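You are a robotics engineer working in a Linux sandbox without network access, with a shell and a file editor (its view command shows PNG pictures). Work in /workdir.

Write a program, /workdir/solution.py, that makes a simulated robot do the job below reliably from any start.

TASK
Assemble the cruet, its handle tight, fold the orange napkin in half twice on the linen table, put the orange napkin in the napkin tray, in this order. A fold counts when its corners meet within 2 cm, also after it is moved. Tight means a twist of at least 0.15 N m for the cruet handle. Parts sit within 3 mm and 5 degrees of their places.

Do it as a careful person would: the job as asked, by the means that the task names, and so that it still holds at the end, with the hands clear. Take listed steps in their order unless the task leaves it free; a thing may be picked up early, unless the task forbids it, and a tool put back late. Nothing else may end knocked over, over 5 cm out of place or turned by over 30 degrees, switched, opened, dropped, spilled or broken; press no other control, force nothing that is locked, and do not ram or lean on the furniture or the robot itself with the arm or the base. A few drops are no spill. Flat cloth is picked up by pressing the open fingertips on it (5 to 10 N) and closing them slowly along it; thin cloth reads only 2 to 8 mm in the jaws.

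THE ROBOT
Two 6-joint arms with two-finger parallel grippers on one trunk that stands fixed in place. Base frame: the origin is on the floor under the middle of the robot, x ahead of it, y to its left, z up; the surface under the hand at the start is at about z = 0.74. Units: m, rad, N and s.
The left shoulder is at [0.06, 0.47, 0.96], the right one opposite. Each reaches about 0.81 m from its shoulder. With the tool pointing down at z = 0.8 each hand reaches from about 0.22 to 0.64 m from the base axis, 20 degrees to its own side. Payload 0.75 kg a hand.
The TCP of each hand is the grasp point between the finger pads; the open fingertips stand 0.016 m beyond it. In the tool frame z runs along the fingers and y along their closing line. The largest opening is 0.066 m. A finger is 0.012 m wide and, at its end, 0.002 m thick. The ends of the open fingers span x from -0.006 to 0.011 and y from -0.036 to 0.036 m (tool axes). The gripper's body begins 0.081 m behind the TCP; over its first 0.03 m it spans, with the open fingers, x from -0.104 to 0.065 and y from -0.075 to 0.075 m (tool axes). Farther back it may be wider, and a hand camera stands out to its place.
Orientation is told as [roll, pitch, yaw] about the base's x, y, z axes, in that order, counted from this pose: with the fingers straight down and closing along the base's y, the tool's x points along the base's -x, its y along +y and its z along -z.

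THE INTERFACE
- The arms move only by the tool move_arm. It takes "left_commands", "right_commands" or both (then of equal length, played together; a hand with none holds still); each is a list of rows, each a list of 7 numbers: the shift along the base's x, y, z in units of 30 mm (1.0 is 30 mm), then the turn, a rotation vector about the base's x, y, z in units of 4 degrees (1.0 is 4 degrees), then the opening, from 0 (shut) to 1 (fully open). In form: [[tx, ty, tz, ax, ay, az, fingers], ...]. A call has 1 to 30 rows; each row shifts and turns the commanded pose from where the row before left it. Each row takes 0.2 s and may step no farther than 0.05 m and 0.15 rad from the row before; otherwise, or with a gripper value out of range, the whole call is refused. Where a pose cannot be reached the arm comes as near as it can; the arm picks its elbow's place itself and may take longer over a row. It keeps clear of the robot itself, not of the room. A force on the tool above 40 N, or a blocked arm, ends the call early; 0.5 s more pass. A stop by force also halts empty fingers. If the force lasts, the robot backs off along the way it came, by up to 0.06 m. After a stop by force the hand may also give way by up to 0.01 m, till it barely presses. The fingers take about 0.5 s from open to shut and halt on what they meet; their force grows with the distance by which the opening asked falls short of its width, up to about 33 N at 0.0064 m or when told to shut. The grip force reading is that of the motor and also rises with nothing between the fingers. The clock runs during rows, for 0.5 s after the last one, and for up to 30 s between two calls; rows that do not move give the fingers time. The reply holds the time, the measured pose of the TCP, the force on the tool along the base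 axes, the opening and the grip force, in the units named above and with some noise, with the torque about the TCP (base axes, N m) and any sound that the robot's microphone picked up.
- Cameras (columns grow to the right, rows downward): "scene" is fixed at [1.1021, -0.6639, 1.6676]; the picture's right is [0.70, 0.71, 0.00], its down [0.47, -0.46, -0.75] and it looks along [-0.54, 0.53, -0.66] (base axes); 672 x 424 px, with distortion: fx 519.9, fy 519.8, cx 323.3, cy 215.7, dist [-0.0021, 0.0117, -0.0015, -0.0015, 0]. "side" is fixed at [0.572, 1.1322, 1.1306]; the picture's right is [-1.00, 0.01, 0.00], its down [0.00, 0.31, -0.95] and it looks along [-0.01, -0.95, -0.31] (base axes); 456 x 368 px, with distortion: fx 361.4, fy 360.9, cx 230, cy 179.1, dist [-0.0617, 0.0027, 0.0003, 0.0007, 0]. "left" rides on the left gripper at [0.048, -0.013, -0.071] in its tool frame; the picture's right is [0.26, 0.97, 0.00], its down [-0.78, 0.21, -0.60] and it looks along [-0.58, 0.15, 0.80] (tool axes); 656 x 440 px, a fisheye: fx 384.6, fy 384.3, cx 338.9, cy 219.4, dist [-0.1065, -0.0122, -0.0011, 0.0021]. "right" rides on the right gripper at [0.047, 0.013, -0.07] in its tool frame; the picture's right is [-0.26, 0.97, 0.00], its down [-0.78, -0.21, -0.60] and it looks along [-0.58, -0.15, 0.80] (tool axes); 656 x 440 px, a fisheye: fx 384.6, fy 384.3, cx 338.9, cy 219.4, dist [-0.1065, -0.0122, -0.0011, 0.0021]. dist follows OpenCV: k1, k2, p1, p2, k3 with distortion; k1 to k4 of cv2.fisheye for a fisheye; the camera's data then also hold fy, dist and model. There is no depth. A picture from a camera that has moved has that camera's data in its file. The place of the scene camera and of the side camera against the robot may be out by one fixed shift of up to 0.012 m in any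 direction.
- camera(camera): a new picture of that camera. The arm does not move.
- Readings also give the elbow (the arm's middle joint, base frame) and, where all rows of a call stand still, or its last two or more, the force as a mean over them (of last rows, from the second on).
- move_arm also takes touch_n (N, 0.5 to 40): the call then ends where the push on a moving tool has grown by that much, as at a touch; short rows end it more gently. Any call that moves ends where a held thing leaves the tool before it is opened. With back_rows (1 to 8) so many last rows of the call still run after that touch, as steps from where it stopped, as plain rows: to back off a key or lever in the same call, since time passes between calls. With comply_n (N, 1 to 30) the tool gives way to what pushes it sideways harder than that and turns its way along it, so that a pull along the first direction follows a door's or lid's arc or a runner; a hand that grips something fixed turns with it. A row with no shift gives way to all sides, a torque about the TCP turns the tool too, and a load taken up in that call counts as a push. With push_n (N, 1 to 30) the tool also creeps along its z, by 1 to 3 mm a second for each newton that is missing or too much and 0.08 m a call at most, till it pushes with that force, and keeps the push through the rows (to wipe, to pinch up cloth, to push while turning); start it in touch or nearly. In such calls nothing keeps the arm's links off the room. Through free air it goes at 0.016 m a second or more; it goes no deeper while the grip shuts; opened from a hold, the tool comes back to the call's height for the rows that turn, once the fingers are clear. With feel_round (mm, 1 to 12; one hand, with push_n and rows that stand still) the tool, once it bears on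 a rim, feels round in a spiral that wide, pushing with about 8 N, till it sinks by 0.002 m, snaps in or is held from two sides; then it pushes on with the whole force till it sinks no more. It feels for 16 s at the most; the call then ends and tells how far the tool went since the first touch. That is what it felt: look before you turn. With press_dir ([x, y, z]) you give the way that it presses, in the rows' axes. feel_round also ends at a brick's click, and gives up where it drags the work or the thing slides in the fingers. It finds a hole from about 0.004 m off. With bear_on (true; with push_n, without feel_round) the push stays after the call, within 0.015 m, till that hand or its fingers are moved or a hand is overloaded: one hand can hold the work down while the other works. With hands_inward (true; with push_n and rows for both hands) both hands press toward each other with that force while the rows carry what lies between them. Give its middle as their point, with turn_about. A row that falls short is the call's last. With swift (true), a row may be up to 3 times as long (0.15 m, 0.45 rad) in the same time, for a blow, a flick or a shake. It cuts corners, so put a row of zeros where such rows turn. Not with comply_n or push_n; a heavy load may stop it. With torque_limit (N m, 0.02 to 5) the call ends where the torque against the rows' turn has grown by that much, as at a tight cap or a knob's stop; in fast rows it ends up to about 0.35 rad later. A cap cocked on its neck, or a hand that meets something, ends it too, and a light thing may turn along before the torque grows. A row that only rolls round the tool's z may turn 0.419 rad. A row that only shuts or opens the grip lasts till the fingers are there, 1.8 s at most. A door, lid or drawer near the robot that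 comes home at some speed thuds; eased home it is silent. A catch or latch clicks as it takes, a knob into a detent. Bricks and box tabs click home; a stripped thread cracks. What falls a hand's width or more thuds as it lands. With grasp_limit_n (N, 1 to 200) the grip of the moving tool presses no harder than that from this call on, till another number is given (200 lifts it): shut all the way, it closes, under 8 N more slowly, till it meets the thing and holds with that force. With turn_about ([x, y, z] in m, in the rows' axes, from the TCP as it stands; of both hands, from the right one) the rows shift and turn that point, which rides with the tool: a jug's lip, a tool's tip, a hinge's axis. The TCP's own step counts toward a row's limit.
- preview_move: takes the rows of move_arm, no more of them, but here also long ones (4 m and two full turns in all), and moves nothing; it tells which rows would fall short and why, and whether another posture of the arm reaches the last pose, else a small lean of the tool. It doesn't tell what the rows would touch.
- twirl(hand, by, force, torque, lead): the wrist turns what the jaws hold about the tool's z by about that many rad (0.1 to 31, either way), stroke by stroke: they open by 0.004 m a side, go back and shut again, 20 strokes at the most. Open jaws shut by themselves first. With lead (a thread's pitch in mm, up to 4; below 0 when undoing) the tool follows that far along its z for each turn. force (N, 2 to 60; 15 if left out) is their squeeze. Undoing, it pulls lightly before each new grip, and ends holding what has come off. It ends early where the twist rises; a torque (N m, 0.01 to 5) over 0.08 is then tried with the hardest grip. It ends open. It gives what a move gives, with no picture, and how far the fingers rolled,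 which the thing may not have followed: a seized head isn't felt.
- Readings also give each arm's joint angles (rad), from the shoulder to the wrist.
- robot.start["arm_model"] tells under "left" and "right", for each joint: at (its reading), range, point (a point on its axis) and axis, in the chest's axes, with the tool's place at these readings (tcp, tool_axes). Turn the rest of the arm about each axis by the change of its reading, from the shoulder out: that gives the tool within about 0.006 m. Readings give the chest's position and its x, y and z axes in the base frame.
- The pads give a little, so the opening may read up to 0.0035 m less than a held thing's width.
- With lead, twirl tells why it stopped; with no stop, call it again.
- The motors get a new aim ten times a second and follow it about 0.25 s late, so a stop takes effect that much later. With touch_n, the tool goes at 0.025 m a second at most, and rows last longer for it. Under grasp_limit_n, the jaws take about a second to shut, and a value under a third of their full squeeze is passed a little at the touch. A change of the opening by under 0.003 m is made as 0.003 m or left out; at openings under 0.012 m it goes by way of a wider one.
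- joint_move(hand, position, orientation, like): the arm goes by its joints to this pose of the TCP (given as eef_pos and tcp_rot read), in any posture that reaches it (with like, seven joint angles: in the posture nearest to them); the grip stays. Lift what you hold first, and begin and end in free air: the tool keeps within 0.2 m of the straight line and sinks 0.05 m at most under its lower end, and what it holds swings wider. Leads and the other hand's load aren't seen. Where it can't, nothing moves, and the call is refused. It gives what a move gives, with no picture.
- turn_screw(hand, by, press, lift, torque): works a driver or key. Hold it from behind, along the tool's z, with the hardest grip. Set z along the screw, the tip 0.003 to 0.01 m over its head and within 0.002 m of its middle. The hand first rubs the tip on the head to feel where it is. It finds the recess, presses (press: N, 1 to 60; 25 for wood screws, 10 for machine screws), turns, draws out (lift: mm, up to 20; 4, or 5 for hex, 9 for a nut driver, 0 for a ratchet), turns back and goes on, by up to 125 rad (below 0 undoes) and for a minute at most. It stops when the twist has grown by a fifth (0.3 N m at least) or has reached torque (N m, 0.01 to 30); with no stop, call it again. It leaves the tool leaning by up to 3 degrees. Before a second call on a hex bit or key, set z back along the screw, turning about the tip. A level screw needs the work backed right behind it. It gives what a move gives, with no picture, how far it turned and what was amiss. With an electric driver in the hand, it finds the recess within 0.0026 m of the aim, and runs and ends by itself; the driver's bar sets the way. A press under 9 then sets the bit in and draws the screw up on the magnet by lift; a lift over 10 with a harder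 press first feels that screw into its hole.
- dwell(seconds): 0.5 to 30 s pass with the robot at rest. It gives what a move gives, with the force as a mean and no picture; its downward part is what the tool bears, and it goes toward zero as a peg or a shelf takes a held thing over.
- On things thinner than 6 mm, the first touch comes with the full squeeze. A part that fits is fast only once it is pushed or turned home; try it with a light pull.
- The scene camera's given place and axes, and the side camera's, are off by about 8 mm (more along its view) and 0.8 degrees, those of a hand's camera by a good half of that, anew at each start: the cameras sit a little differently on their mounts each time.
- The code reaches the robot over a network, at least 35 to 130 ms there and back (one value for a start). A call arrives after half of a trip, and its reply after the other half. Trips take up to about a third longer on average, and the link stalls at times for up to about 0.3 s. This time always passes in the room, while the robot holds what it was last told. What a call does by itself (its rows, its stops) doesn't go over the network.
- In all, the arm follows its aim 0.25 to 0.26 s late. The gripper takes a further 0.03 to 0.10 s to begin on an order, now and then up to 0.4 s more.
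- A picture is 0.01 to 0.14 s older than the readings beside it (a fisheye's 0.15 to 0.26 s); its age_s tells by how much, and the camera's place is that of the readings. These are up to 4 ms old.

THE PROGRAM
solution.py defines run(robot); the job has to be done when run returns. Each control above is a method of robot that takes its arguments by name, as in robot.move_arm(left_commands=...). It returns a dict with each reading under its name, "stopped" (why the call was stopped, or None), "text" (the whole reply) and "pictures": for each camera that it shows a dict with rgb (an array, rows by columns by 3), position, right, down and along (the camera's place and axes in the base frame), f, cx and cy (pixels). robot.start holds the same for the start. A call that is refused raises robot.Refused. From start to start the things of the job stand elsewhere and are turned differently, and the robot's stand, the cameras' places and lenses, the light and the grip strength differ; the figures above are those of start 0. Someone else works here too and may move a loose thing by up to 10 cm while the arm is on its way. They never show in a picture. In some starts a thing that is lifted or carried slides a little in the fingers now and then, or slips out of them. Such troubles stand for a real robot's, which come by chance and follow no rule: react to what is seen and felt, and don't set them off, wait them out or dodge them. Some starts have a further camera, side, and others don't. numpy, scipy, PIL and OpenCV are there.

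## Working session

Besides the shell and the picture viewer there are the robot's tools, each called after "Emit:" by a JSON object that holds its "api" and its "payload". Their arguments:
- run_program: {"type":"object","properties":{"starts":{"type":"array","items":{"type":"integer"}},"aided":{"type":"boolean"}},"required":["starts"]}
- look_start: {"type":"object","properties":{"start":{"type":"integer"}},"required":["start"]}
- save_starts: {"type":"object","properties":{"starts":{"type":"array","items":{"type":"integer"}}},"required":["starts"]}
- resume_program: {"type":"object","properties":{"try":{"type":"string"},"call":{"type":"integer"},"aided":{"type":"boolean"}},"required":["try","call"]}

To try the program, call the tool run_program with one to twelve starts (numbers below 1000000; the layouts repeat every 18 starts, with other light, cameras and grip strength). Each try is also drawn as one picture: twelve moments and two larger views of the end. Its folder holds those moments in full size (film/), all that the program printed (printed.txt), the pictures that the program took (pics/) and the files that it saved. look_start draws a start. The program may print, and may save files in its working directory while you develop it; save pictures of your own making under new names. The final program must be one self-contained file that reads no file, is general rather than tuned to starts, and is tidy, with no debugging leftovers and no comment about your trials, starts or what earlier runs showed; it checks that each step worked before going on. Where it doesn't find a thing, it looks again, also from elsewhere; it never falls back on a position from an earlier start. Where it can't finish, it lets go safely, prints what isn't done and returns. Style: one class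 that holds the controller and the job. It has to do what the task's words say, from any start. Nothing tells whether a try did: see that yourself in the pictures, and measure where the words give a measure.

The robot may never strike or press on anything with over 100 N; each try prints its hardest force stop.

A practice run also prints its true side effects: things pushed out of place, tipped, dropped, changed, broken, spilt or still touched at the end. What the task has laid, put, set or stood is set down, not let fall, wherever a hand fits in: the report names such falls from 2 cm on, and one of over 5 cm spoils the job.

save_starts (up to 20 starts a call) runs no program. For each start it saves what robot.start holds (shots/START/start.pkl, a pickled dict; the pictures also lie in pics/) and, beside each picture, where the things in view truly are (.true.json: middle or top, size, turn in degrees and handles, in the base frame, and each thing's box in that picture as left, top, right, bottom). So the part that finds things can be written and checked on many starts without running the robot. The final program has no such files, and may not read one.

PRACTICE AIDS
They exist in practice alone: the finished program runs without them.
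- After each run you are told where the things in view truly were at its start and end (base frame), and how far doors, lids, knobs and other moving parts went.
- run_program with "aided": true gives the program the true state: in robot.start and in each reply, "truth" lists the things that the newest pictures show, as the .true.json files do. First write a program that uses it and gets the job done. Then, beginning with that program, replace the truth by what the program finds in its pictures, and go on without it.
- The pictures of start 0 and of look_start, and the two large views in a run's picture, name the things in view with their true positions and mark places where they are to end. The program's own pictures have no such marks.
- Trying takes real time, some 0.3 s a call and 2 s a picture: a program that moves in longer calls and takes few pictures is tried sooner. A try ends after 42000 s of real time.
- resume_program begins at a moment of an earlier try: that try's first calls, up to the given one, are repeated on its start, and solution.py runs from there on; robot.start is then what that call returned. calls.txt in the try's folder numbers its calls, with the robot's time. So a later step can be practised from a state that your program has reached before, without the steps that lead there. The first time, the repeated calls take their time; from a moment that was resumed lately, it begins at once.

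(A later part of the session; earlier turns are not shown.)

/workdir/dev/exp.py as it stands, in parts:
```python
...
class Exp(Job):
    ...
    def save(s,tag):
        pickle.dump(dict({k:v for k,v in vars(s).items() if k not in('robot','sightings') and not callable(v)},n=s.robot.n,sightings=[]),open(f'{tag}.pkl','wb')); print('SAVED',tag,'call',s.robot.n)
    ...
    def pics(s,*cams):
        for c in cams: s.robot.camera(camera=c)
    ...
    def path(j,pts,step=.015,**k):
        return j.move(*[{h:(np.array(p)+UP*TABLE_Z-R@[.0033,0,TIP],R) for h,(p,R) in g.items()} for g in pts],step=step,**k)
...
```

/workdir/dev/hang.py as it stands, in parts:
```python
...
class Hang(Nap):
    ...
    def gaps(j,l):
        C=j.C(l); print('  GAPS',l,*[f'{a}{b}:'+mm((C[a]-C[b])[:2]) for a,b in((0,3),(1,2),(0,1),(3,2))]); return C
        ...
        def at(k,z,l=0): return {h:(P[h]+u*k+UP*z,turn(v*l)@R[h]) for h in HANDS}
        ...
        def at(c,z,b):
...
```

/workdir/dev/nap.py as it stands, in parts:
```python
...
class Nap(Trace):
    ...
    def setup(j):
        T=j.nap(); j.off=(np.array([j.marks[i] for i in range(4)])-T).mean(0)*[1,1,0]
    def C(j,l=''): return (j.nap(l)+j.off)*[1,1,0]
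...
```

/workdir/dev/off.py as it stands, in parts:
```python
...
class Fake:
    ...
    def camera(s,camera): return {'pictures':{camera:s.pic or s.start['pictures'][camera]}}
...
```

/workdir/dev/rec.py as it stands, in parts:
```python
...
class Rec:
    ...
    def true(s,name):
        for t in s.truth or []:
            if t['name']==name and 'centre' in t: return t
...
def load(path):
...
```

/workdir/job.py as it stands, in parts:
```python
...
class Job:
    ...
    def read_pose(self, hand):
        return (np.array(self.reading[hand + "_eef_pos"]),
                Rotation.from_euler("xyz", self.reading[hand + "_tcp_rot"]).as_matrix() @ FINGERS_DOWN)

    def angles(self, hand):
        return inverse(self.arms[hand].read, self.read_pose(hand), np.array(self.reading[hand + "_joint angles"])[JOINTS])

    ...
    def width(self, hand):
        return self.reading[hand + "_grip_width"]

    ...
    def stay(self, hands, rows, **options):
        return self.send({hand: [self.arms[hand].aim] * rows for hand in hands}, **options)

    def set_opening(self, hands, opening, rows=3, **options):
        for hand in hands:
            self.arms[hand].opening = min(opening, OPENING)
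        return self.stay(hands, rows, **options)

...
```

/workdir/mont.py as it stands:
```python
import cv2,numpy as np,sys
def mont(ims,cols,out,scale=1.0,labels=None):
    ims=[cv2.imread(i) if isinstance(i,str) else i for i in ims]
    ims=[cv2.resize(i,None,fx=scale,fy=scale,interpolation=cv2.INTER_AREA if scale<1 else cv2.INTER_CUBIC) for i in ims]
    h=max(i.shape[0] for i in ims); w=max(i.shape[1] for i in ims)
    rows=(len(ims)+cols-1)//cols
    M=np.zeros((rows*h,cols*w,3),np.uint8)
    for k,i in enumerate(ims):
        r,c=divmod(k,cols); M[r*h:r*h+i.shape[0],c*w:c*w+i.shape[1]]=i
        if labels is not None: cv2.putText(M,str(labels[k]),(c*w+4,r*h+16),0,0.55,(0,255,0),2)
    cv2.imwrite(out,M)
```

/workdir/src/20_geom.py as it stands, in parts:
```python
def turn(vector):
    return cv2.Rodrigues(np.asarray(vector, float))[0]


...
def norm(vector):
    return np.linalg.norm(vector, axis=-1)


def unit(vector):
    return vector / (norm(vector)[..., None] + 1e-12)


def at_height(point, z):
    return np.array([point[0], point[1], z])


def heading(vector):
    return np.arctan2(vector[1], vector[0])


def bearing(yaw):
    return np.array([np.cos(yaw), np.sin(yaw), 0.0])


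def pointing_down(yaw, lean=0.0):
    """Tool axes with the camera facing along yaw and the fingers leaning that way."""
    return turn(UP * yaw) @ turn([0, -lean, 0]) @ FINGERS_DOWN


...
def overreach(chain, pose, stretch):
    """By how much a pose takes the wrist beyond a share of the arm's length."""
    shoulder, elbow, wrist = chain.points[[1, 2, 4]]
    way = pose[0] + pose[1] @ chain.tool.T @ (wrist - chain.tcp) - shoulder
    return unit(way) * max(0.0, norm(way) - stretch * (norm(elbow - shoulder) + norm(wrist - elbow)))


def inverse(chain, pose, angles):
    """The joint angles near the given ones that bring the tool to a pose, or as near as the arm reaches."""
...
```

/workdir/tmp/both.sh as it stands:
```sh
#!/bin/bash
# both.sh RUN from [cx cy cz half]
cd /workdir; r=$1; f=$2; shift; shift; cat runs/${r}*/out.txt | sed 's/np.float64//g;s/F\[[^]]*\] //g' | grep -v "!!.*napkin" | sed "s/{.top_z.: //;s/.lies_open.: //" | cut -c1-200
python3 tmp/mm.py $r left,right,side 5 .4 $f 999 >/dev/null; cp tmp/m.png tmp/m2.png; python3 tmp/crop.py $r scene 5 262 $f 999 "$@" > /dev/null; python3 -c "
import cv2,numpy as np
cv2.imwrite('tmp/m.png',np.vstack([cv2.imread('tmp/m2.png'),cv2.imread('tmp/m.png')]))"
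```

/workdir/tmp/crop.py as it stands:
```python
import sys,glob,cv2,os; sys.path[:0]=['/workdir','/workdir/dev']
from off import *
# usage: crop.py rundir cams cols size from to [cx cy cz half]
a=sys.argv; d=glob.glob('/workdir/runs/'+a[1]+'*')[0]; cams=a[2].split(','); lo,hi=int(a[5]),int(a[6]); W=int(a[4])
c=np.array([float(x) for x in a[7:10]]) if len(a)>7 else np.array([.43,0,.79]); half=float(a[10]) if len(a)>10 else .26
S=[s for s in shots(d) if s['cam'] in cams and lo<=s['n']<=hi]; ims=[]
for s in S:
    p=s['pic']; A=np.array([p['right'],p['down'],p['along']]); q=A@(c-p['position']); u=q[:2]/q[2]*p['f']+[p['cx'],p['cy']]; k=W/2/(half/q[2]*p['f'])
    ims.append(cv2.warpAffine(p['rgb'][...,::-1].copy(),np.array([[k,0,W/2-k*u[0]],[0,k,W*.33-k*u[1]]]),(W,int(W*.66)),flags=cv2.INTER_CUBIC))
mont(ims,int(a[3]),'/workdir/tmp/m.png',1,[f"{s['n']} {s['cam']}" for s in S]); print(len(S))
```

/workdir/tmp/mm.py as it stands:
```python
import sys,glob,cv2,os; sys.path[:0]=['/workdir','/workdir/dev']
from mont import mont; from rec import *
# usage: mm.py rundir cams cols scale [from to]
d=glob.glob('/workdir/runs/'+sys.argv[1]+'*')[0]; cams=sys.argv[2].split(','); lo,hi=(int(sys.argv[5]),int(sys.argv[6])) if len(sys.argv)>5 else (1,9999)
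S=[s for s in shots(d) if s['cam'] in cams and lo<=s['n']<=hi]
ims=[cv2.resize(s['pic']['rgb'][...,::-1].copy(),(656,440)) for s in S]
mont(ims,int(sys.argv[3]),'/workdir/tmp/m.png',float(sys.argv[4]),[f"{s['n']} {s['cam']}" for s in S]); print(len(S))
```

```bash
cd /workdir; tmp/both.sh 033_start0 48
```

```text
   napkin  [[308, 124, 2], [314, -209, 2], [312, -222, 1], [312, 131, 1]] 0.754, 0.51}
  ** [54]  right hand out of reach, approached as far as the arm can: row 2 (row 2: joint 2 at its end (1 is at the shoulder); short by 0.009 m and 0.0 rad)
  ** [70]  right hand out of reach, approached as far as the arm can: row 2 (row 2: joint 2 at its end (1 is at the shoulder); short by 0.0 m and 0.0 rad)
  press left err 0.4 0.4 z 4.2 drift (-0.5 0.3 -6.1)
  press right err -3.6 19.2 z 8.0 drift (-0.2 -1.6 -4.6)
  ** [72]  right hand out of reach, approached as far as the arm can: row 2 (row 2: joint 2 at its end (1 is at the shoulder); short by 0.01 m and 0.0 rad)
  ** [74]  right hand out of reach, approached as far as the arm can: row 4 (row 4: joint 2 at its end (1 is at the shoulder); short by 0.005 m and 0.0 rad)
  ** [81]  right hand out of reach, approached as far as the arm can: row 2 (row 2: joint 2 at its end (1 is at the shoulder); short by 0.0 m and 0.0 rad)
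  press right err -2.8 10.2 z 8.0 drift (0.1 -0.5 -2.9)
  ** [83]  right hand out of reach, approached as far as the arm can: row 1 (row 1: joint 2 at its end (1 is at the shoulder); short by 0.009 m and 0.017 rad)
  ** [85]  right hand out of reach, approached as far as the arm can: row 3 (row 3: joint 2 at its end (1 is at the shoulder); short by 0.011 m and 0.017 rad)
  ** [92]  right hand out of reach, approached as far as the arm can: row 2 (row 2: joint 2 at its end (1 is at the shoulder); short by 0.0 m and 0.0 rad)
  press right err -2.5 14.1 z 7.6 drift (-0.1 -1.8 -2.3)
  ** [94]  right hand out of reach, approached as far as the arm can: row 1 (row 1: joint 2 at its end (1 is at the shoulder); short by 0.006 m and 0.017 rad)
  ** [96]  right hand out of reach, approached as far as the arm can: row 4 (row 4: joint 2 at its end (1 is at the shoulder); short by 0.006 m and 0.0 rad)
  ** [103]  right hand out of reach, approached as far as the arm can: row 2 (row 2: joint 2 at its end (1 is at the shoulder); short by 0.0 m and 0.0 rad)
  press right err -2.2 7.3 z 8.0 drift (-0.2 -1.2 -3.8)
  ** [104]  right hand out of reach, approached as far as the arm can: row 2 (row 2: joint 2 at its end (1 is at the shoulder); short by 0.01 m and 0.035 rad)
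  ** [105]  right hand out of reach, approached as far as the arm can: row 1 (row 1: joint 2 at its end (1 is at the shoulder); short by 0.008 m and 0.017 rad)
  ** [108]  right hand out of reach, approached as far as the arm can: row 5 (row 5: joint 2 at its end (1 is at the shoulder); short by 0.004 m and 0.0 rad)
  ** [114]  right hand out of reach, approached as far as the arm can: row 2 (row 2: joint 2 at its end (1 is at the shoulder); short by 0.0 m and 0.0 rad)
  press right err -1.1 3.8 z 8.6 drift (-0.1 -0.2 -2.2)
  shut 16.8 15.5 w0.0414 15.7 18.4 w0.0416
   napkin lift [[309, 112, 76], [311, -185, 1], [322, -206, 1], [300, 144, 1]] 0.825, 0.48}
  GAPS lift 03:(9.0 -32.0) 12:(-11.0 21.0) 01:(-2.0 297.0) 32:(-22.0 350.0)
SAVED held call 121
   napkin top [[302, 62, 222], [266, -105, 1], [322, -206, 1], [300, 144, 1]] 0.97, 0.37}
  GAPS top 03:(2.0 -82.0) 12:(-56.0 101.0) 01:(36.0 167.0) 32:(-22.0 350.0)
  ** [125]  right hand out of reach, approached as far as the arm can: row 16 (row 16: joint 6 at its end (1 is at the shoulder); short by 0.014 m and 0.017 rad)
  w 0.0 0.0018 leans [(0.34), (-0.35)] (433.0 -68.7 113.6) (325.5 -110.9 130.5)
   napkin down [[309, -113, 133], [266, -104, 1], [322, -206, 1], [299, 128, 16]] 0.88, 0.36}
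  GAPS down 03:(10.0 -241.0) 12:(-56.0 102.0) 01:(43.0 -9.0) 32:(-23.0 334.0)
  ** [132]  left hand out of reach, approached as far as the arm can: row 1 (row 1: the arm is stretched; short by 0.012 m and 0.035 rad)
   napkin fold2 [[257, -143, 6], [265, -102, 1], [322, -206, 1], [305, 131, 20]] 0.78, 0.36}
  GAPS fold2 03:(-48.0 -274.0) 12:(-57.0 104.0) 01:(-8.0 -41.0) 32:(-17.0 337.0)
SAVED fold2 call 136
```

View /workdir/tmp/m.png

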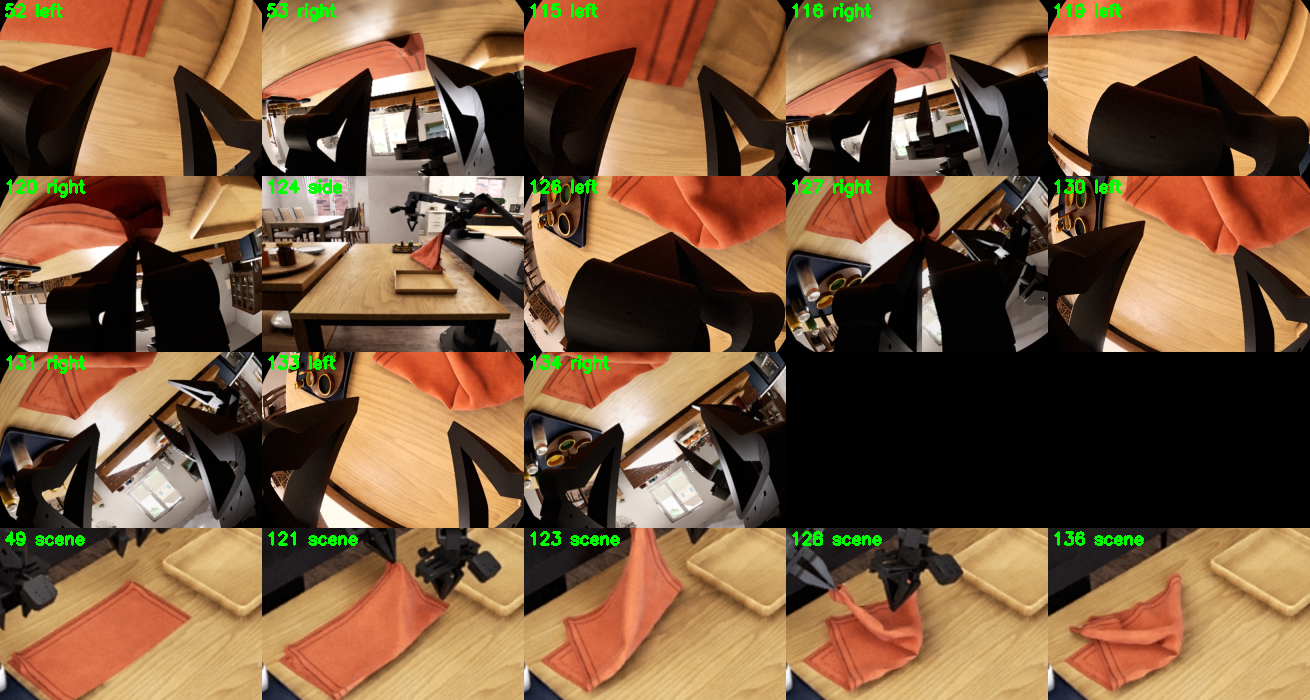

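```bash
cd /workdir
cat >> dev/hang.py <<'EOF'
class Scoop(Hang):
    def trial(j,mode,inset,side,tilt,n=8,w=.044,lean=0,pics=True):
        j.robot.camera(camera='scene'); C=np.array(j.robot.true('orange napkin')['own_corners'])+j.off; C[:,2]=0
        G={}
        for h,(a,b) in zip(HANDS,((0,3),(1,2))):
            i,al=(X,-Y*SIDE[h]) if mode=='x' else (-Y*SIDE[h],X)
            c=i*min(C[a]@i,C[b]@i)+al*max(C[a]@al,C[b]@al)
            G[h]=(c+al*inset+i*(side-w/2),i,turn(np.cross(i,UP)*tilt)@pointing_down(heading(al),lean))
        H=HANDS
        for h in H: j.arms[h].opening=w
        j.path([{h:(G[h][0]+UP*.08,G[h][2]) for h in H}],.04); j.path([{h:(G[h][0]+UP*z,G[h][2]) for h in H} for z in(.03,.007)],.012)
        j.stay(H,6,push_n=n,press_dir=[0,0,-1]); at=[mm(j.tip(h)-G[h][0]) for h in H]
        if pics: j.pics(*H)
        j.reading=j.robot.move_arm(push_n=n,press_dir=[0,0,-1],**{h+'_commands':[[0]*6+[w/OPENING]]+[[*(G[h][1]*w/2/6/.03),0,0,0,x/OPENING] for x in np.linspace(w,0,7)[1:]]+[[0]*7]*2 for h in H})
        if j.reading['stopped']: print('  STOP',j.reading['stopped'])
        for h in H: j.arms[h].opening=0; j.arms[h].aim=j.read_pose(h)
        P={h:j.tip(h) for h in H}
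        j.path([{h:(P[h]+UP*.045+X*.005,G[h][2]) for h in H}],.012)
        if pics: j.pics(*H)
        j.robot.camera(camera='scene'); Z=((np.array(j.robot.true('orange napkin')['own_corners'])[:,2]-.74)*1e3).round().astype(int)
        W=[j.width(h) for h in H]
        j.path([{h:(at_height(P[h],.012),G[h][2]) for h in H}],.012); j.set_opening(H,.06); j.path([{h:(at_height(P[h],.08),G[h][2]) for h in H}],.02)
        j.robot.camera(camera='scene'); D=np.array(j.robot.true('orange napkin')['own_corners'])+j.off-C-UP*.74
        print(f'[{j.robot.n}]',mode,inset,side,tilt,n,'| L',at[0],'z',Z[[0,3]],W[0],'| R',at[1],'z',Z[[1,2]],W[1],'| moved',(D*1e3).round().astype(int)[[0,3,1,2]].tolist())
EOF
cat > solution.py <<'EOF'
import sys; sys.path[:0]=['/workdir/dev']
from hang import *
def run(robot):
    j=Scoop(robot,'025_start0/fold1')
    for a in (('x',.02,.035,.04),('x',.02,.035,0.),('x',.012,.035,.04),('x',.012,.035,.08)): j.trial(*a)
EOF
```

```text
(no output)
```

Emit:
{"api": "resume_program", "payload": {"try": "025_start0", "call": 48, "aided": true}}

```text
start 0: the program ran to its end; ended at 123 s after 60 calls; force stops 0; side effects: none; picture: runs/034_start0/film.png
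truly, at the start (base frame, m): salt pot middle [0.355, -0.272, 0.775], turned -90.0 degrees; pepper pot middle [0.355, -0.342, 0.775], turned -90.0 degrees; oregano pot middle [0.433, -0.45, 0.775], turned -90.0 degrees; mustard pot middle [0.352, -0.418, 0.775], turned -90.0 degrees; cruet column middle [0.5, -0.45, 0.771], turned -90.0 degrees; cruet handle middle [0.55, -0.42, 0.764], turned -90.0 degrees; orange napkin middle [0.452, 0.001, 0.741], its own corners [[0.273, 0.178, 0.741], [0.278, -0.178, 0.741], [0.629, -0.172, 0.741], [0.625, 0.174, 0.741]], 98% lying open; linen table top [0.545, -0.02, 0.74], turned -90.0 degrees; napkin tray top [0.445, 0.32, 0.745], turned -90.0 degrees; cruet tray middle [0.445, -0.36, 0.746], turned -90.0 degrees; cruet stand middle [0.489, -0.324, 0.783], turned -90.0 degrees; napkin tray middle [0.445, 0.32, 0.755], turned -90.0 degrees
truly, at the end (base frame, m): salt pot middle [0.355, -0.272, 0.775], turned -90.0 degrees; pepper pot middle [0.355, -0.342, 0.775], turned -90.0 degrees; oregano pot middle [0.433, -0.45, 0.775], turned -90.0 degrees; mustard pot middle [0.352, -0.418, 0.775], turned -90.0 degrees; cruet column middle [0.5, -0.45, 0.771], turned -90.0 degrees; cruet handle middle [0.55, -0.42, 0.764], turned -90.0 degrees; orange napkin middle [0.411, -0.058, 0.741], its own corners [[0.34, 0.121, 0.744], [0.332, -0.227, 0.743], [0.325, -0.226, 0.741], [0.351, 0.113, 0.74]], 50% lying open; linen table top [0.545, -0.02, 0.74], turned -90.0 degrees; napkin tray top [0.445, 0.32, 0.745], turned -90.0 degrees; cruet stand middle [0.489, -0.324, 0.783], turned -90.0 degrees; cruet tray middle [0.445, -0.36, 0.746], turned -90.0 degrees; napkin tray middle [0.445, 0.32, 0.755], turned -90.0 degrees
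```

```bash
cd /workdir; cat runs/034_start0/out.txt | cut -c1-230; python3 tmp/mm.py 034_start0 left,right 4 .5 48 999 >/dev/null
```

```text
  !! [56] orange napkin (396.0 -44.0 741.0) -> (404.0 -49.0 754.0) None tilt None
  !! [61] orange napkin (404.0 -49.0 754.0) -> (400.0 -50.0 741.0) None tilt None
[63] x 0.02 0.035 0.04 8 | L (0.9 9.9 -1.5) z [49 45] 0.0022 | R (1.9 -8.7 1.4) z [72 57] 0.0019 | moved [[13, -3, 8], [12, -16, 1], [1, -12, 1], [9, -1, 1]]
  !! [71] orange napkin (400.0 -50.0 741.0) -> (408.0 -50.0 756.0) None tilt None
  !! [76] orange napkin (408.0 -50.0 756.0) -> (403.0 -50.0 742.0) None tilt None
[78] x 0.02 0.035 0.0 8 | L (6.2 3.4 -1.4) z [56 49] 0.0022 | R (4.1 0.1 1.4) z [77 58] 0.0019 | moved [[4, 2, 2], [6, 6, 1], [3, -3, 1], [3, -1, 1]]
  !! [86] orange napkin (403.0 -50.0 742.0) -> (410.0 -54.0 755.0) None tilt None
  !! [91] orange napkin (410.0 -54.0 755.0) -> (405.0 -54.0 742.0) None tilt None
[93] x 0.012 0.035 0.04 8 | L (7.2 3.5 -1.7) z [61 49] 0.0022 | R (6.9 -2.2 1.2) z [54 59] 0.0029 | moved [[6, 0, 4], [9, -3, 0], [7, 0, 4], [-3, -4, 1]]
  !! [101] orange napkin (405.0 -54.0 742.0) -> (415.0 -58.0 755.0) None tilt None
  !! [106] orange napkin (415.0 -58.0 755.0) -> (411.0 -58.0 742.0) None tilt None
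[108] x 0.012 0.035 0.08 8 | L (6.6 5.1 -0.7) z [52 46] 0.0027 | R (6.0 -2.4 2.1) z [55 53] 0.0021 | moved [[9, -2, 4], [12, -5, 0], [7, -3, 3], [4, 2, 1]]
```

View /workdir/tmp/m.png

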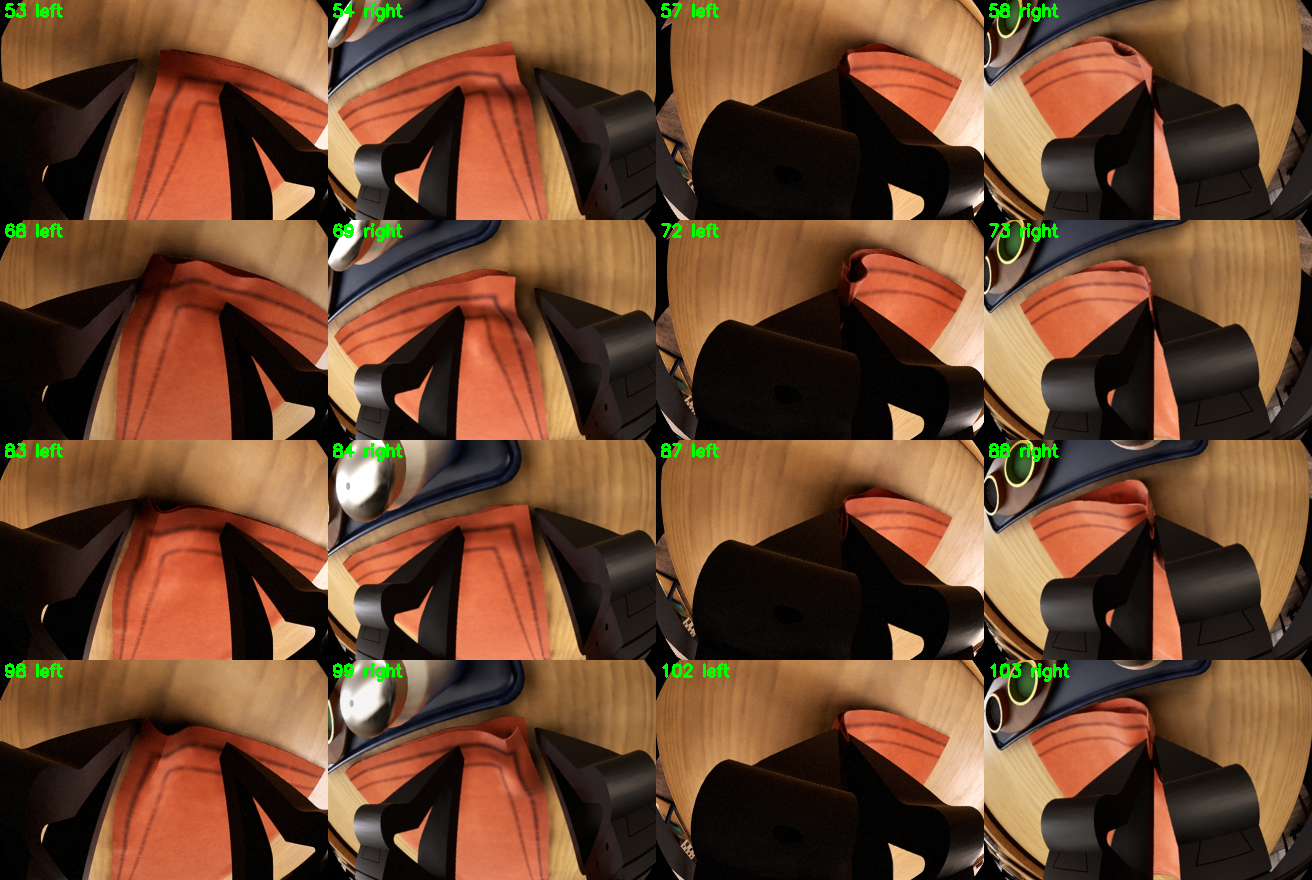

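```bash
cd /workdir
sed -n '/^def overreach/,/^def between/p' src/20_geom.py; python3 -c "
import pickle; s=pickle.load(open('/workdir/shots/0/start.pkl','rb')); print(s['arm_model']['left'])"
```

```text
def overreach(chain, pose, stretch):
    """By how much a pose takes the wrist beyond a share of the arm's length."""
    shoulder, elbow, wrist = chain.points[[1, 2, 4]]
    way = pose[0] + pose[1] @ chain.tool.T @ (wrist - chain.tcp) - shoulder
    return unit(way) * max(0.0, norm(way) - stretch * (norm(elbow - shoulder) + norm(wrist - elbow)))


def inverse(chain, pose, angles):
    """The joint angles near the given ones that bring the tool to a pose, or as near as the arm reaches."""
    pose = pose[0] - overreach(chain, pose, 0.993), pose[1]
    for _ in range(30):
        tcp, tool, axes, points = forward(chain, angles)
        error = np.r_[pose[0] - tcp, turn_vector(pose[1] @ tool.T)]
        if np.abs(error).max() < 1e-6:
            break
        slope = np.c_[np.cross(axes, tcp - points), axes].T
        angles = angles + np.clip(np.linalg.solve(slope.T @ slope + 1e-5 * np.eye(6), slope.T @ error), -0.2, 0.2)
    return angles


def with_errors(chain, errors):
    """A chain with offsets of its six joints, a shift of its tool at rest and a tilt of its base."""
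    bent = Record(**{**vars(chain), "rest": chain.rest - errors[:6]})
    tilt = turn([*errors[9:11], 0])
    shift = chain.tcp + errors[6:9] - tilt @ forward(bent, chain.rest)[0]
    return Record(rest=bent.rest, points=chain.points @ tilt.T + shift, axes=chain.axes @ tilt.T,
                  tcp=tilt @ chain.tcp + shift, tool=tilt @ chain.tool)


def joint_lead(chain, angles, senses):
    """How far each joint's aim has to lie beyond an angle that it approaches in the given sense."""
    tcp, tool, axes, points = forward(chain, angles)

    def lever(mass):
        return (np.cross(mass - points, -UP) * axes).sum(1)

    load = (lever(tcp + tool @ [0.005, 0, -0.107]) + lever(points[4]) * [0, 0.33, 0.33, 0, 0, 0]
            + lever(points[2]) * [0, 1.24, 0, 0, 0, 0])
    return senses * (FRICTION + FRICTION_BY_LEVER * np.abs(load)) - SAG * load


def between(start, end, count):
{'at': [1.00269, 0.75433, 0.0, 0.70633, 0.00122, 1.70676, 0.99554], 'range': [[-3.05433, 3.05433], [-1.81514, 1.22173], [0.0, 0.0], [0.03491, 3.10669], [-3.05433, 3.05433], [-1.8326, 2.19911], [-3.05433, 3.05433]], 'point': [[0.06, 0.47, -0.048], [0.06, 0.47, 0.0], [0.06, 0.47, 0.0], [0.1939, 0.2603, 0.1779], [0.3008, 0.0927, 0.1999], [0.3543, 0.0089, 0.2109], [0.3528, 0.0111, 0.1062]], 'axis': [[0.0, 0.0, -1.0], [0.8429, 0.5381, 0.0], [0.0, 0.0, 0.0], [0.8429, 0.5381, 0.0], [-0.5348, 0.8378, -0.11], [0.843, 0.5379, -0.0013], [0.015, -0.021, 0.9997]], 'slides': [False, False, False, False, False, False, False], 'tcp': [0.3514, 0.0131, 0.0112], 'tool_axes': [[-0.9999, 0.0063, 0.0143], [0.0066, 0.9998, 0.0209], [-0.0142, 0.021, -0.9997]]}
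```

```bash
cd /workdir; cat > dev/flip.py <<'EOF'
from hang import *
T0=np.array([.0033,0,TIP])
LO=np.array([-3.05,-1.81,.035,-3.05,-1.83,-3.05]); HI=np.array([3.05,1.2217,3.1,3.05,2.19,3.05])
class Flip(Hang):
    def can(j,h,p,R):
        pose=(p+UP*TABLE_Z-R@T0,R)
        if overreach(j.arms[h].true,pose,.98).any(): return False
        return inverse(j.arms[h].true,pose,j.angles(h))[1]<1.2
    def reach(j,h,p,yaw,least=0.):
        for l in np.arange(least,1.1,.03):
            R=pointing_down(yaw,l)
            if j.can(h,p,R): break
        return R
    def scoop2(j,G,w=.044,n=8,tol=.003):
        """G: hand -> (spot of inner finger, inward, R)"""
        H=list(G); S={h:G[h][0]-G[h][1]*w/2 for h in H}; A=dict(S)
        for h in H: j.arms[h].opening=w
        j.path([{h:(S[h]+UP*.08,G[h][2]) for h in H}],.04); j.pics(*H); K=list(H)
        for k in range(4):
            j.path([{h:(A[h]+UP*z,G[h][2]) for h in K} for z in(.035,.008)],.012); j.stay(K,6,push_n=n,press_dir=[0,0,-1])
            for h in list(K):
                e=j.tip(h)-S[h]; print('  at',h,mm(e)); e[2]=0; A[h]=A[h]-.8*e
                if norm(e)<tol: K.remove(h)
            if not K: break
            if k<3: j.path([{h:(j.tip(h)+UP*.02,G[h][2]) for h in K}],.012)
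        j.pics(*H)
        j.reading=j.robot.move_arm(push_n=n,press_dir=[0,0,-1],**{h+'_commands':[[0]*6+[w/OPENING]]*2+[[*(G[h][1]*w/2/6/.03),0,0,0,x/OPENING] for x in np.linspace(w,0,7)[1:]]+[[0]*7]*2 for h in H})
        if j.reading['stopped']: print('  STOP',j.reading['stopped'])
        for h in H: j.arms[h].opening=0; j.arms[h].aim=j.read_pose(h)
        print('  shut',*[mm(j.tip(h)-G[h][0])+f' w{j.width(h)}' for h in H])
    def grip(j,inset=.012,width=.172):
        C=j.C(); u=unit(C[2]-C[3]); v=np.cross(UP,u); j.u,j.v=u,v
        c=v*min(C[0]@v,C[3]@v)+u*max(C[0]@u,C[3]@u); f=C[3]+v*(width-.03)+u*inset
        G=dict(left=(c+u*inset+v*.035,v,turn(np.cross(v,UP)*.03)@pointing_down(heading(-u),-.15)),right=(f,-v,j.reach('right',f+v*.022,heading(-u))))
        print('  lean',np.arccos(-G['right'][2][2,2])); j.scoop2(G); j.G=G
        j.path([{h:(j.tip(h)+UP*.05+u*.01,G[h][2]) for h in HANDS}],.012); j.pics(*HANDS); j.gaps('lift'); j.save('held')
    def flip(j,zr=.04,short=.01,back=.7,side=.035,opening=.06,top=.22):
        u,v=j.u,j.v; c=(j.tip('left')+j.tip('right'))/2; half=(j.tip('right')-j.tip('left'))@v/2+.002
        def at(c,z,b):
            Q={h:at_height(c-SIDE[h]*half*v,z) for h in HANDS}
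            L=next((pointing_down(heading(-u),l) for l in np.arange(b*back*.4-.15,-.8,-.03) if j.can('left',Q['left'],pointing_down(heading(-u),l))))
            return dict(left=(Q['left'],L),right=(Q['right'],j.reach('right',Q['right'],heading(-u),back)))
        j.path([at(c+u*.02,.12,0),at(c+u*.01,top,.3)],.015); C=j.gaps('top'); j.pics('side')
        e=u*(min(C[2]@u,C[1]@u)-short)+v*(C[2]@v+half+side)
        j.path([at(e-u*k,z,b) for k,z,b in((.11,.15,.6),(.05,max(.1,zr),1),(0,zr,1))],.015)
        print('  w',j.width('left'),j.width('right'),'leans',[round(np.arcsin(j.pose(h)[1][:,2]@u),2) for h in HANDS],*[mm(j.tip(h)) for h in HANDS]); j.pics(*HANDS); j.gaps('down'); j.save('down')
        j.set_opening(HANDS,opening); j.pics(*HANDS)
        j.path([at(e,.1,1)],.02); j.pics(*HANDS); j.away(); j.gaps('fold2'); j.save('fold2')
    def away(j): j.path([{h:(np.array([.35,.3*SIDE[h],.2]),pointing_down(.8)) for h in HANDS}],.04)
EOF
cat > solution.py <<'EOF'
import sys; sys.path[:0]=['/workdir/dev']
from flip import *
def run(robot):
    j=Flip(robot,'025_start0/fold1'); j.grip(); j.flip()
EOF
```

```text
(no output)
```

Emit:
{"api": "resume_program", "payload": {"try": "025_start0", "call": 48, "aided": true}}

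```text
start 0: the program ran to its end; ended at 99 s after 37 calls; force stops 0; side effects: none; picture: runs/035_start0/film.png
truly, at the start (base frame, m): salt pot middle [0.355, -0.272, 0.775], turned -90.0 degrees; pepper pot middle [0.355, -0.342, 0.775], turned -90.0 degrees; oregano pot middle [0.433, -0.45, 0.775], turned -90.0 degrees; mustard pot middle [0.352, -0.418, 0.775], turned -90.0 degrees; cruet column middle [0.5, -0.45, 0.771], turned -90.0 degrees; cruet handle middle [0.55, -0.42, 0.764], turned -90.0 degrees; orange napkin middle [0.452, 0.001, 0.741], its own corners [[0.273, 0.178, 0.741], [0.278, -0.178, 0.741], [0.629, -0.172, 0.741], [0.625, 0.174, 0.741]], 98% lying open; linen table top [0.545, -0.02, 0.74], turned -90.0 degrees; napkin tray top [0.445, 0.32, 0.745], turned -90.0 degrees; cruet tray middle [0.445, -0.36, 0.746], turned -90.0 degrees; cruet stand middle [0.489, -0.324, 0.783], turned -90.0 degrees; napkin tray middle [0.445, 0.32, 0.755], turned -90.0 degrees
truly, at the end (base frame, m): salt pot middle [0.355, -0.272, 0.775], turned -90.0 degrees; pepper pot middle [0.355, -0.342, 0.775], turned -90.0 degrees; oregano pot middle [0.433, -0.45, 0.775], turned -90.0 degrees; mustard pot middle [0.352, -0.418, 0.775], turned -90.0 degrees; cruet column middle [0.5, -0.45, 0.771], turned -90.0 degrees; cruet handle middle [0.55, -0.42, 0.764], turned -90.0 degrees; orange napkin middle [0.362, -0.033, 0.747], its own corners [[0.355, -0.077, 0.768], [0.231, -0.068, 0.741], [0.315, -0.222, 0.741], [0.306, 0.132, 0.741]], 39% lying open; linen table top [0.545, -0.02, 0.74], turned -90.0 degrees; napkin tray top [0.445, 0.32, 0.745], turned -90.0 degrees; napkin tray middle [0.445, 0.32, 0.755], turned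 -90.0 degrees; cruet tray middle [0.445, -0.36, 0.746], turned -90.0 degrees; cruet stand middle [0.489, -0.324, 0.783], turned -90.0 degrees
```

```bash
cd /workdir; tmp/both.sh 035_start0 48 | head -40
```

```text
   napkin  [[308, 124, 2], [314, -209, 2], [312, -222, 1], [312, 131, 1]] 0.754, 0.51}
  lean 1.05
  ** [53]  right hand out of reach, approached as far as the arm can: row 7 (row 7: joint 2 at its end (1 is at the shoulder); short by 0.005 m and 0.0 rad)
  ** [54]  right hand out of reach, approached as far as the arm can: row 2 (row 2: joint 2 at its end (1 is at the shoulder); short by 0.0 m and 0.0 rad)
  at left (1.1 7.8 -0.7)
  at right (0.0 -5.7 11.7)
  ** [56]  right hand out of reach, approached as far as the arm can: row 4 (row 4: joint 2 at its end (1 is at the shoulder); short by 0.01 m and 0.0 rad)
  ** [57]  right hand out of reach, approached as far as the arm can: row 2 (row 2: joint 2 at its end (1 is at the shoulder); short by 0.0 m and 0.0 rad)
  at left (-2.1 -8.3 10.9)
  at right (5.7 8.4 38.8)
  ** [60]  right hand out of reach, approached as far as the arm can: row 1 (row 1: joint 2 at its end (1 is at the shoulder); short by 0.0 m and 0.0 rad)
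  at left (-0.8 -1.0 6.8)
  at right (-1.9 3.4 23.3)
  ** [63]  right hand out of reach, approached as far as the arm can: row 2 (row 2: joint 2 at its end (1 is at the shoulder); short by 0.0 m and 0.0 rad)
  at right (-0.9 -0.6 21.7)
  shut (-22.9 -1.2 1.1) w0.0435 (21.1 -0.3 21.6) w0.0435
   napkin lift [[324, 116, 62], [314, -209, 2], [313, -222, 1], [308, 131, 1]] 0.805, 0.5}
  GAPS lift 03:(16.0 -15.0) 12:(1.0 13.0) 01:(10.0 325.0) 32:(-5.0 353.0)
SAVED held call 70
   napkin top [[326, 108, 233], [231, -70, 1], [314, -222, 1], [306, 132, 1]] 0.974, 0.38}
  GAPS top 03:(20.0 -24.0) 12:(-83.0 152.0) 01:(95.0 178.0) 32:(-8.0 354.0)
  w 0.0014 0.0 leans [(0.03), (-0.71)] (347.5 -62.5 43.4) (510.2 -59.6 47.4)
   napkin down [[349, -48, 50], [231, -68, 1], [315, -222, 1], [306, 132, 1]] 0.791, 0.39}
  GAPS down 03:(43.0 -180.0) 12:(-84.0 154.0) 01:(118.0 20.0) 32:(-9.0 354.0)
SAVED down call 77
   napkin fold2 [[355, -77, 28], [231, -68, 1], [315, -222, 1], [306, 132, 1]] 0.775, 0.39}
  GAPS fold2 03:(49.0 -209.0) 12:(-84.0 154.0) 01:(124.0 -9.0) 32:(-9.0 354.0)
SAVED fold2 call 85
```

View /workdir/tmp/m.png

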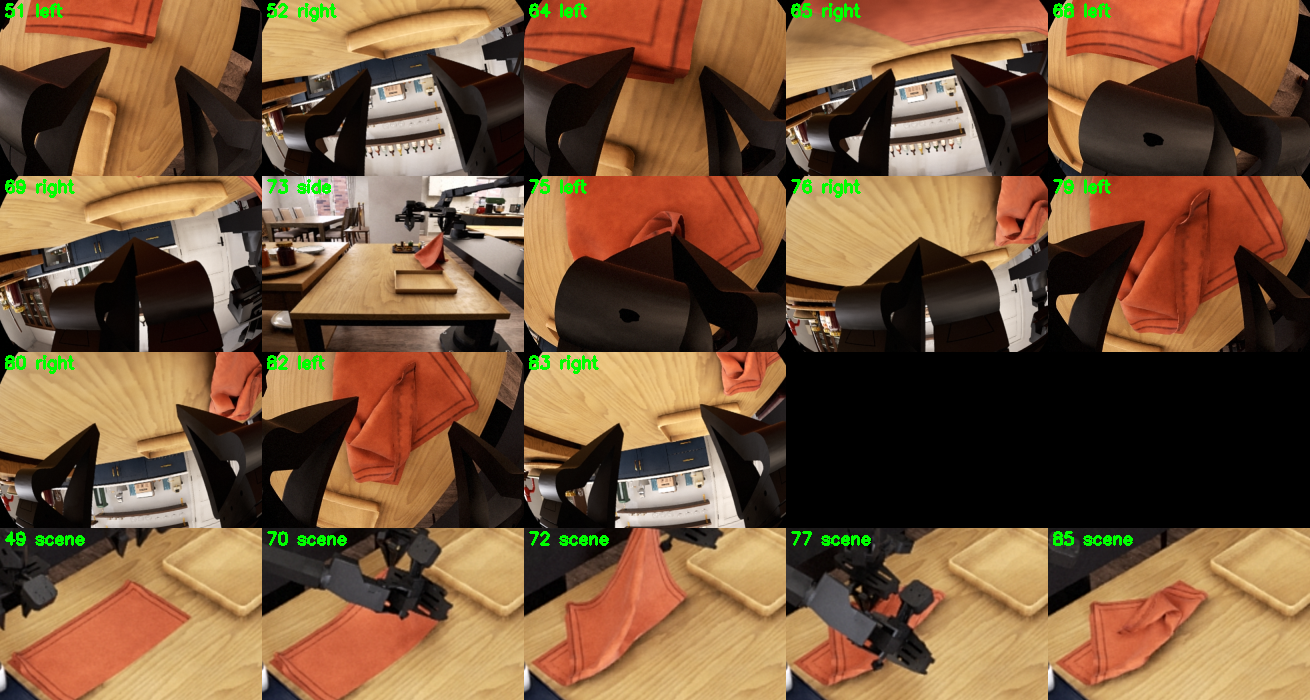

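```bash
cd /workdir
cat >> dev/flip.py <<'EOF'
    def fold1(j,inset=.01,side=.035,psi=np.radians(35),corner=(.27,.07,0),zr=.02):
        C=j.C(); u=unit(C[3]+C[2]-C[0]-C[1]); v=np.cross(UP,u); R=pointing_down(heading(u))
        j.scoop2({h:(C[i]+u*inset-v*SIDE[h]*side,-v*SIDE[h],turn(np.cross(-v*SIDE[h],UP)*.02)@R) for i,h in enumerate(HANDS)}); half=norm(C[0]-C[1])/2-side+.002
        def at(c,yaw,z):
            Q={h:at_height(c+SIDE[h]*half*bearing(yaw+np.pi/2),z) for h in HANDS}; return {h:(Q[h],j.reach(h,Q[h],yaw)) for h in HANDS}
        j.path([at(C[:2].mean(0)+u*inset,heading(u),z) for z in(.04,.15)],.015)
        f=bearing(psi); c=np.array(corner)-bearing(psi+np.pi/2)*.176-f*.025
        j.path([at(C[:2].mean(0)+u*.04,heading(u),.36),at(c,psi,.37)],.02); j.C('hang')
        j.path([at(c+f*x,psi,z) for x,z in((0,.315),(.05,.27),(.17,.175))],.015); C=j.C('laid')
        u=np.cross(unit(C[3]-C[2]),UP); e=C[2:].mean(0)+u*inset
        j.path([at(e+u*b,heading(u),z) for b,z in((.1,.14),(.05,.1),(.005,zr))],.015); j.C('down')
        j.set_opening(HANDS,.06); j.pics(*HANDS); j.path([at(e,heading(u),.1)],.02); j.pics(*HANDS); return j.gaps('fold')
EOF
cat > solution.py <<'EOF'
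import sys; sys.path[:0]=['/workdir/dev']
from flip import *
def run(robot):
    j=Flip(robot,'009_start0/survey'); j.setup(); j.fold1(); j.save('fold1')
EOF
```

```text
(no output)
```

Emit:
{"api": "resume_program", "payload": {"try": "009_start0", "call": 25, "aided": true}}

```text
start 0: the program ran to its end; ended at 58 s after 24 calls; force stops 0; side effects: none; picture: runs/036_start0/film.png
truly, at the start (base frame, m): salt pot middle [0.355, -0.272, 0.775], turned -90.0 degrees; pepper pot middle [0.355, -0.342, 0.775], turned -90.0 degrees; oregano pot middle [0.433, -0.45, 0.775], turned -90.0 degrees; mustard pot middle [0.352, -0.418, 0.775], turned -90.0 degrees; cruet column middle [0.5, -0.45, 0.771], turned -90.0 degrees; cruet handle middle [0.55, -0.42, 0.764], turned -90.0 degrees; orange napkin middle [0.452, 0.001, 0.741], its own corners [[0.273, 0.178, 0.741], [0.278, -0.178, 0.741], [0.629, -0.172, 0.741], [0.625, 0.174, 0.741]], 98% lying open; linen table top [0.545, -0.02, 0.74], turned -90.0 degrees; napkin tray top [0.445, 0.32, 0.745], turned -90.0 degrees; cruet tray middle [0.445, -0.36, 0.746], turned -90.0 degrees; cruet stand middle [0.489, -0.324, 0.783], turned -90.0 degrees; napkin tray middle [0.445, 0.32, 0.755], turned -90.0 degrees
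truly, at the end (base frame, m): salt pot middle [0.355, -0.272, 0.775], turned -90.0 degrees; pepper pot middle [0.355, -0.342, 0.775], turned -90.0 degrees; oregano pot middle [0.433, -0.45, 0.775], turned -90.0 degrees; mustard pot middle [0.352, -0.418, 0.775], turned -90.0 degrees; cruet column middle [0.5, -0.45, 0.771], turned -90.0 degrees; cruet handle middle [0.55, -0.42, 0.764], turned -90.0 degrees; orange napkin middle [0.485, -0.165, 0.755], its own corners [[0.481, -0.24, 0.747], [0.472, -0.281, 0.756], [0.443, -0.21, 0.741], [0.42, -0.029, 0.741]], 30% lying open; linen table top [0.545, -0.02, 0.74], turned -90.0 degrees; napkin tray top [0.445, 0.32, 0.745], turned -90.0 degrees; cruet stand middle [0.493, -0.341, 0.783], turned -86.0 degrees; cruet tray middle [0.445, -0.36, 0.746], turned -90.0 degrees; napkin tray middle [0.445, 0.32, 0.755], turned -90.0 degrees
```

```bash
cd /workdir; tmp/both.sh 036_start0 25 | head -40
```

```text
   napkin  [[273, 178, 1], [278, -178, 1], [629, -172, 1], [625, 174, 1]] 0.752, 0.98}
   napkin  [[273, 178, 1], [278, -178, 1], [629, -172, 1], [625, 174, 1]] 0.752, 0.98}
  at left (-1.4 -0.5 -2.5)
  at right (-1.3 0.7 0.6)
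  shut (3.0 4.5 -1.9) w0.001 (2.1 -5.6 1.3) w0.0018
  ** [36] stopped in row 3 (left hand): the held thing left the tool; the commanded pose is now the measured one
   napkin hang [[470, -285, 60], [434, -207, 375], [438, -220, 71], [420, -29, 1]] 1.128, 0.23}
   napkin laid [[484, -244, 16], [573, -110, 180], [444, -206, 1], [420, -29, 1]] 0.938, 0.28}
   napkin down [[480, -240, 12], [460, -259, 24], [443, -209, 1], [420, -29, 1]] 0.799, 0.28}
  !! [43] cruet stand (489.0 -324.0 783.0) -> (493.0 -341.0 783.0) -86.0 tilt 0
   napkin fold [[481, -240, 7], [472, -281, 16], [443, -210, 1], [420, -29, 1]] 0.799, 0.3}
  GAPS fold 03:(61.0 -211.0) 12:(29.0 -71.0) 01:(9.0 41.0) 32:(-23.0 181.0)
SAVED fold1 call 49
```

View /workdir/tmp/m.png

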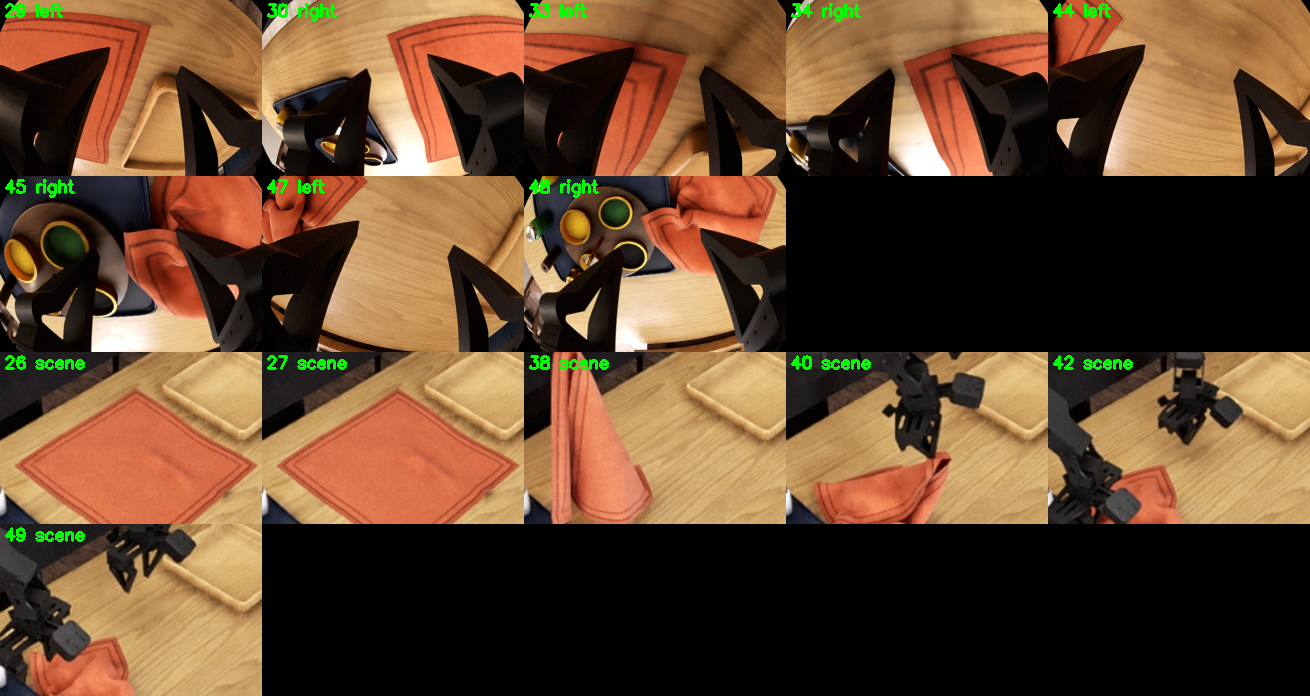

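```bash
cd /workdir
sed -i 's/j.fold1();/j.fold1(inset=.015,side=.038);/' solution.py
```

```text
(no output)
```

Emit:
{"api": "resume_program", "payload": {"try": "009_start0", "call": 25, "aided": true}}

```text
start 0: the program ran to its end; ended at 67 s after 30 calls; force stops 0; side effects: none; picture: runs/037_start0/film.png
truly, at the start (base frame, m): salt pot middle [0.355, -0.272, 0.775], turned -90.0 degrees; pepper pot middle [0.355, -0.342, 0.775], turned -90.0 degrees; oregano pot middle [0.433, -0.45, 0.775], turned -90.0 degrees; mustard pot middle [0.352, -0.418, 0.775], turned -90.0 degrees; cruet column middle [0.5, -0.45, 0.771], turned -90.0 degrees; cruet handle middle [0.55, -0.42, 0.764], turned -90.0 degrees; orange napkin middle [0.452, 0.001, 0.741], its own corners [[0.273, 0.178, 0.741], [0.278, -0.178, 0.741], [0.629, -0.172, 0.741], [0.625, 0.174, 0.741]], 98% lying open; linen table top [0.545, -0.02, 0.74], turned -90.0 degrees; napkin tray top [0.445, 0.32, 0.745], turned -90.0 degrees; cruet tray middle [0.445, -0.36, 0.746], turned -90.0 degrees; cruet stand middle [0.489, -0.324, 0.783], turned -90.0 degrees; napkin tray middle [0.445, 0.32, 0.755], turned -90.0 degrees
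truly, at the end (base frame, m): salt pot middle [0.355, -0.272, 0.775], turned -90.0 degrees; pepper pot middle [0.355, -0.342, 0.775], turned -90.0 degrees; oregano pot middle [0.433, -0.45, 0.775], turned -90.0 degrees; mustard pot middle [0.352, -0.418, 0.775], turned -90.0 degrees; cruet column middle [0.5, -0.45, 0.771], turned -90.0 degrees; cruet handle middle [0.55, -0.42, 0.764], turned -90.0 degrees; orange napkin middle [0.43, -0.032, 0.742], its own corners [[0.265, 0.045, 0.741], [0.458, -0.212, 0.742], [0.457, -0.217, 0.741], [0.265, 0.06, 0.741]], 49% lying open; linen table top [0.545, -0.02, 0.74], turned -90.0 degrees; napkin tray top [0.445, 0.32, 0.745], turned -90.0 degrees; cruet stand middle [0.489, -0.324, 0.783], turned -90.0 degrees; cruet tray middle [0.445, -0.36, 0.746], turned -90.0 degrees; napkin tray middle [0.445, 0.32, 0.755], turned -90.0 degrees
```

```bash
cd /workdir; tmp/both.sh 037_start0 25 | head -40
```

```text
   napkin  [[273, 178, 1], [278, -178, 1], [629, -172, 1], [625, 174, 1]] 0.752, 0.98}
   napkin  [[273, 178, 1], [278, -178, 1], [629, -172, 1], [625, 174, 1]] 0.752, 0.98}
  at left (-0.0 -0.6 -2.5)
  at right (-2.5 2.3 0.6)
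  at right (3.8 -3.9 0.7)
  at right (-1.2 0.8 0.6)
  shut (2.6 3.7 -0.2) w0.0075 (1.6 -1.7 1.3) w0.0016
   napkin hang [[267, 27, 354], [428, -203, 372], [439, -210, 53], [262, 91, 90]] 1.127, 0.18}
   napkin laid [[397, 116, 167], [565, -103, 177], [456, -217, 1], [267, 52, 1]] 0.931, 0.49}
   napkin down [[281, 38, 16], [451, -187, 22], [457, -217, 1], [265, 59, 1]] 0.777, 0.48}
   napkin fold [[265, 45, 1], [458, -212, 2], [457, -217, 1], [265, 60, 1]] 0.76, 0.49}
  GAPS fold 03:(0.0 -15.0) 12:(1.0 5.0) 01:(-193.0 257.0) 32:(-192.0 277.0)
SAVED fold1 call 55
```

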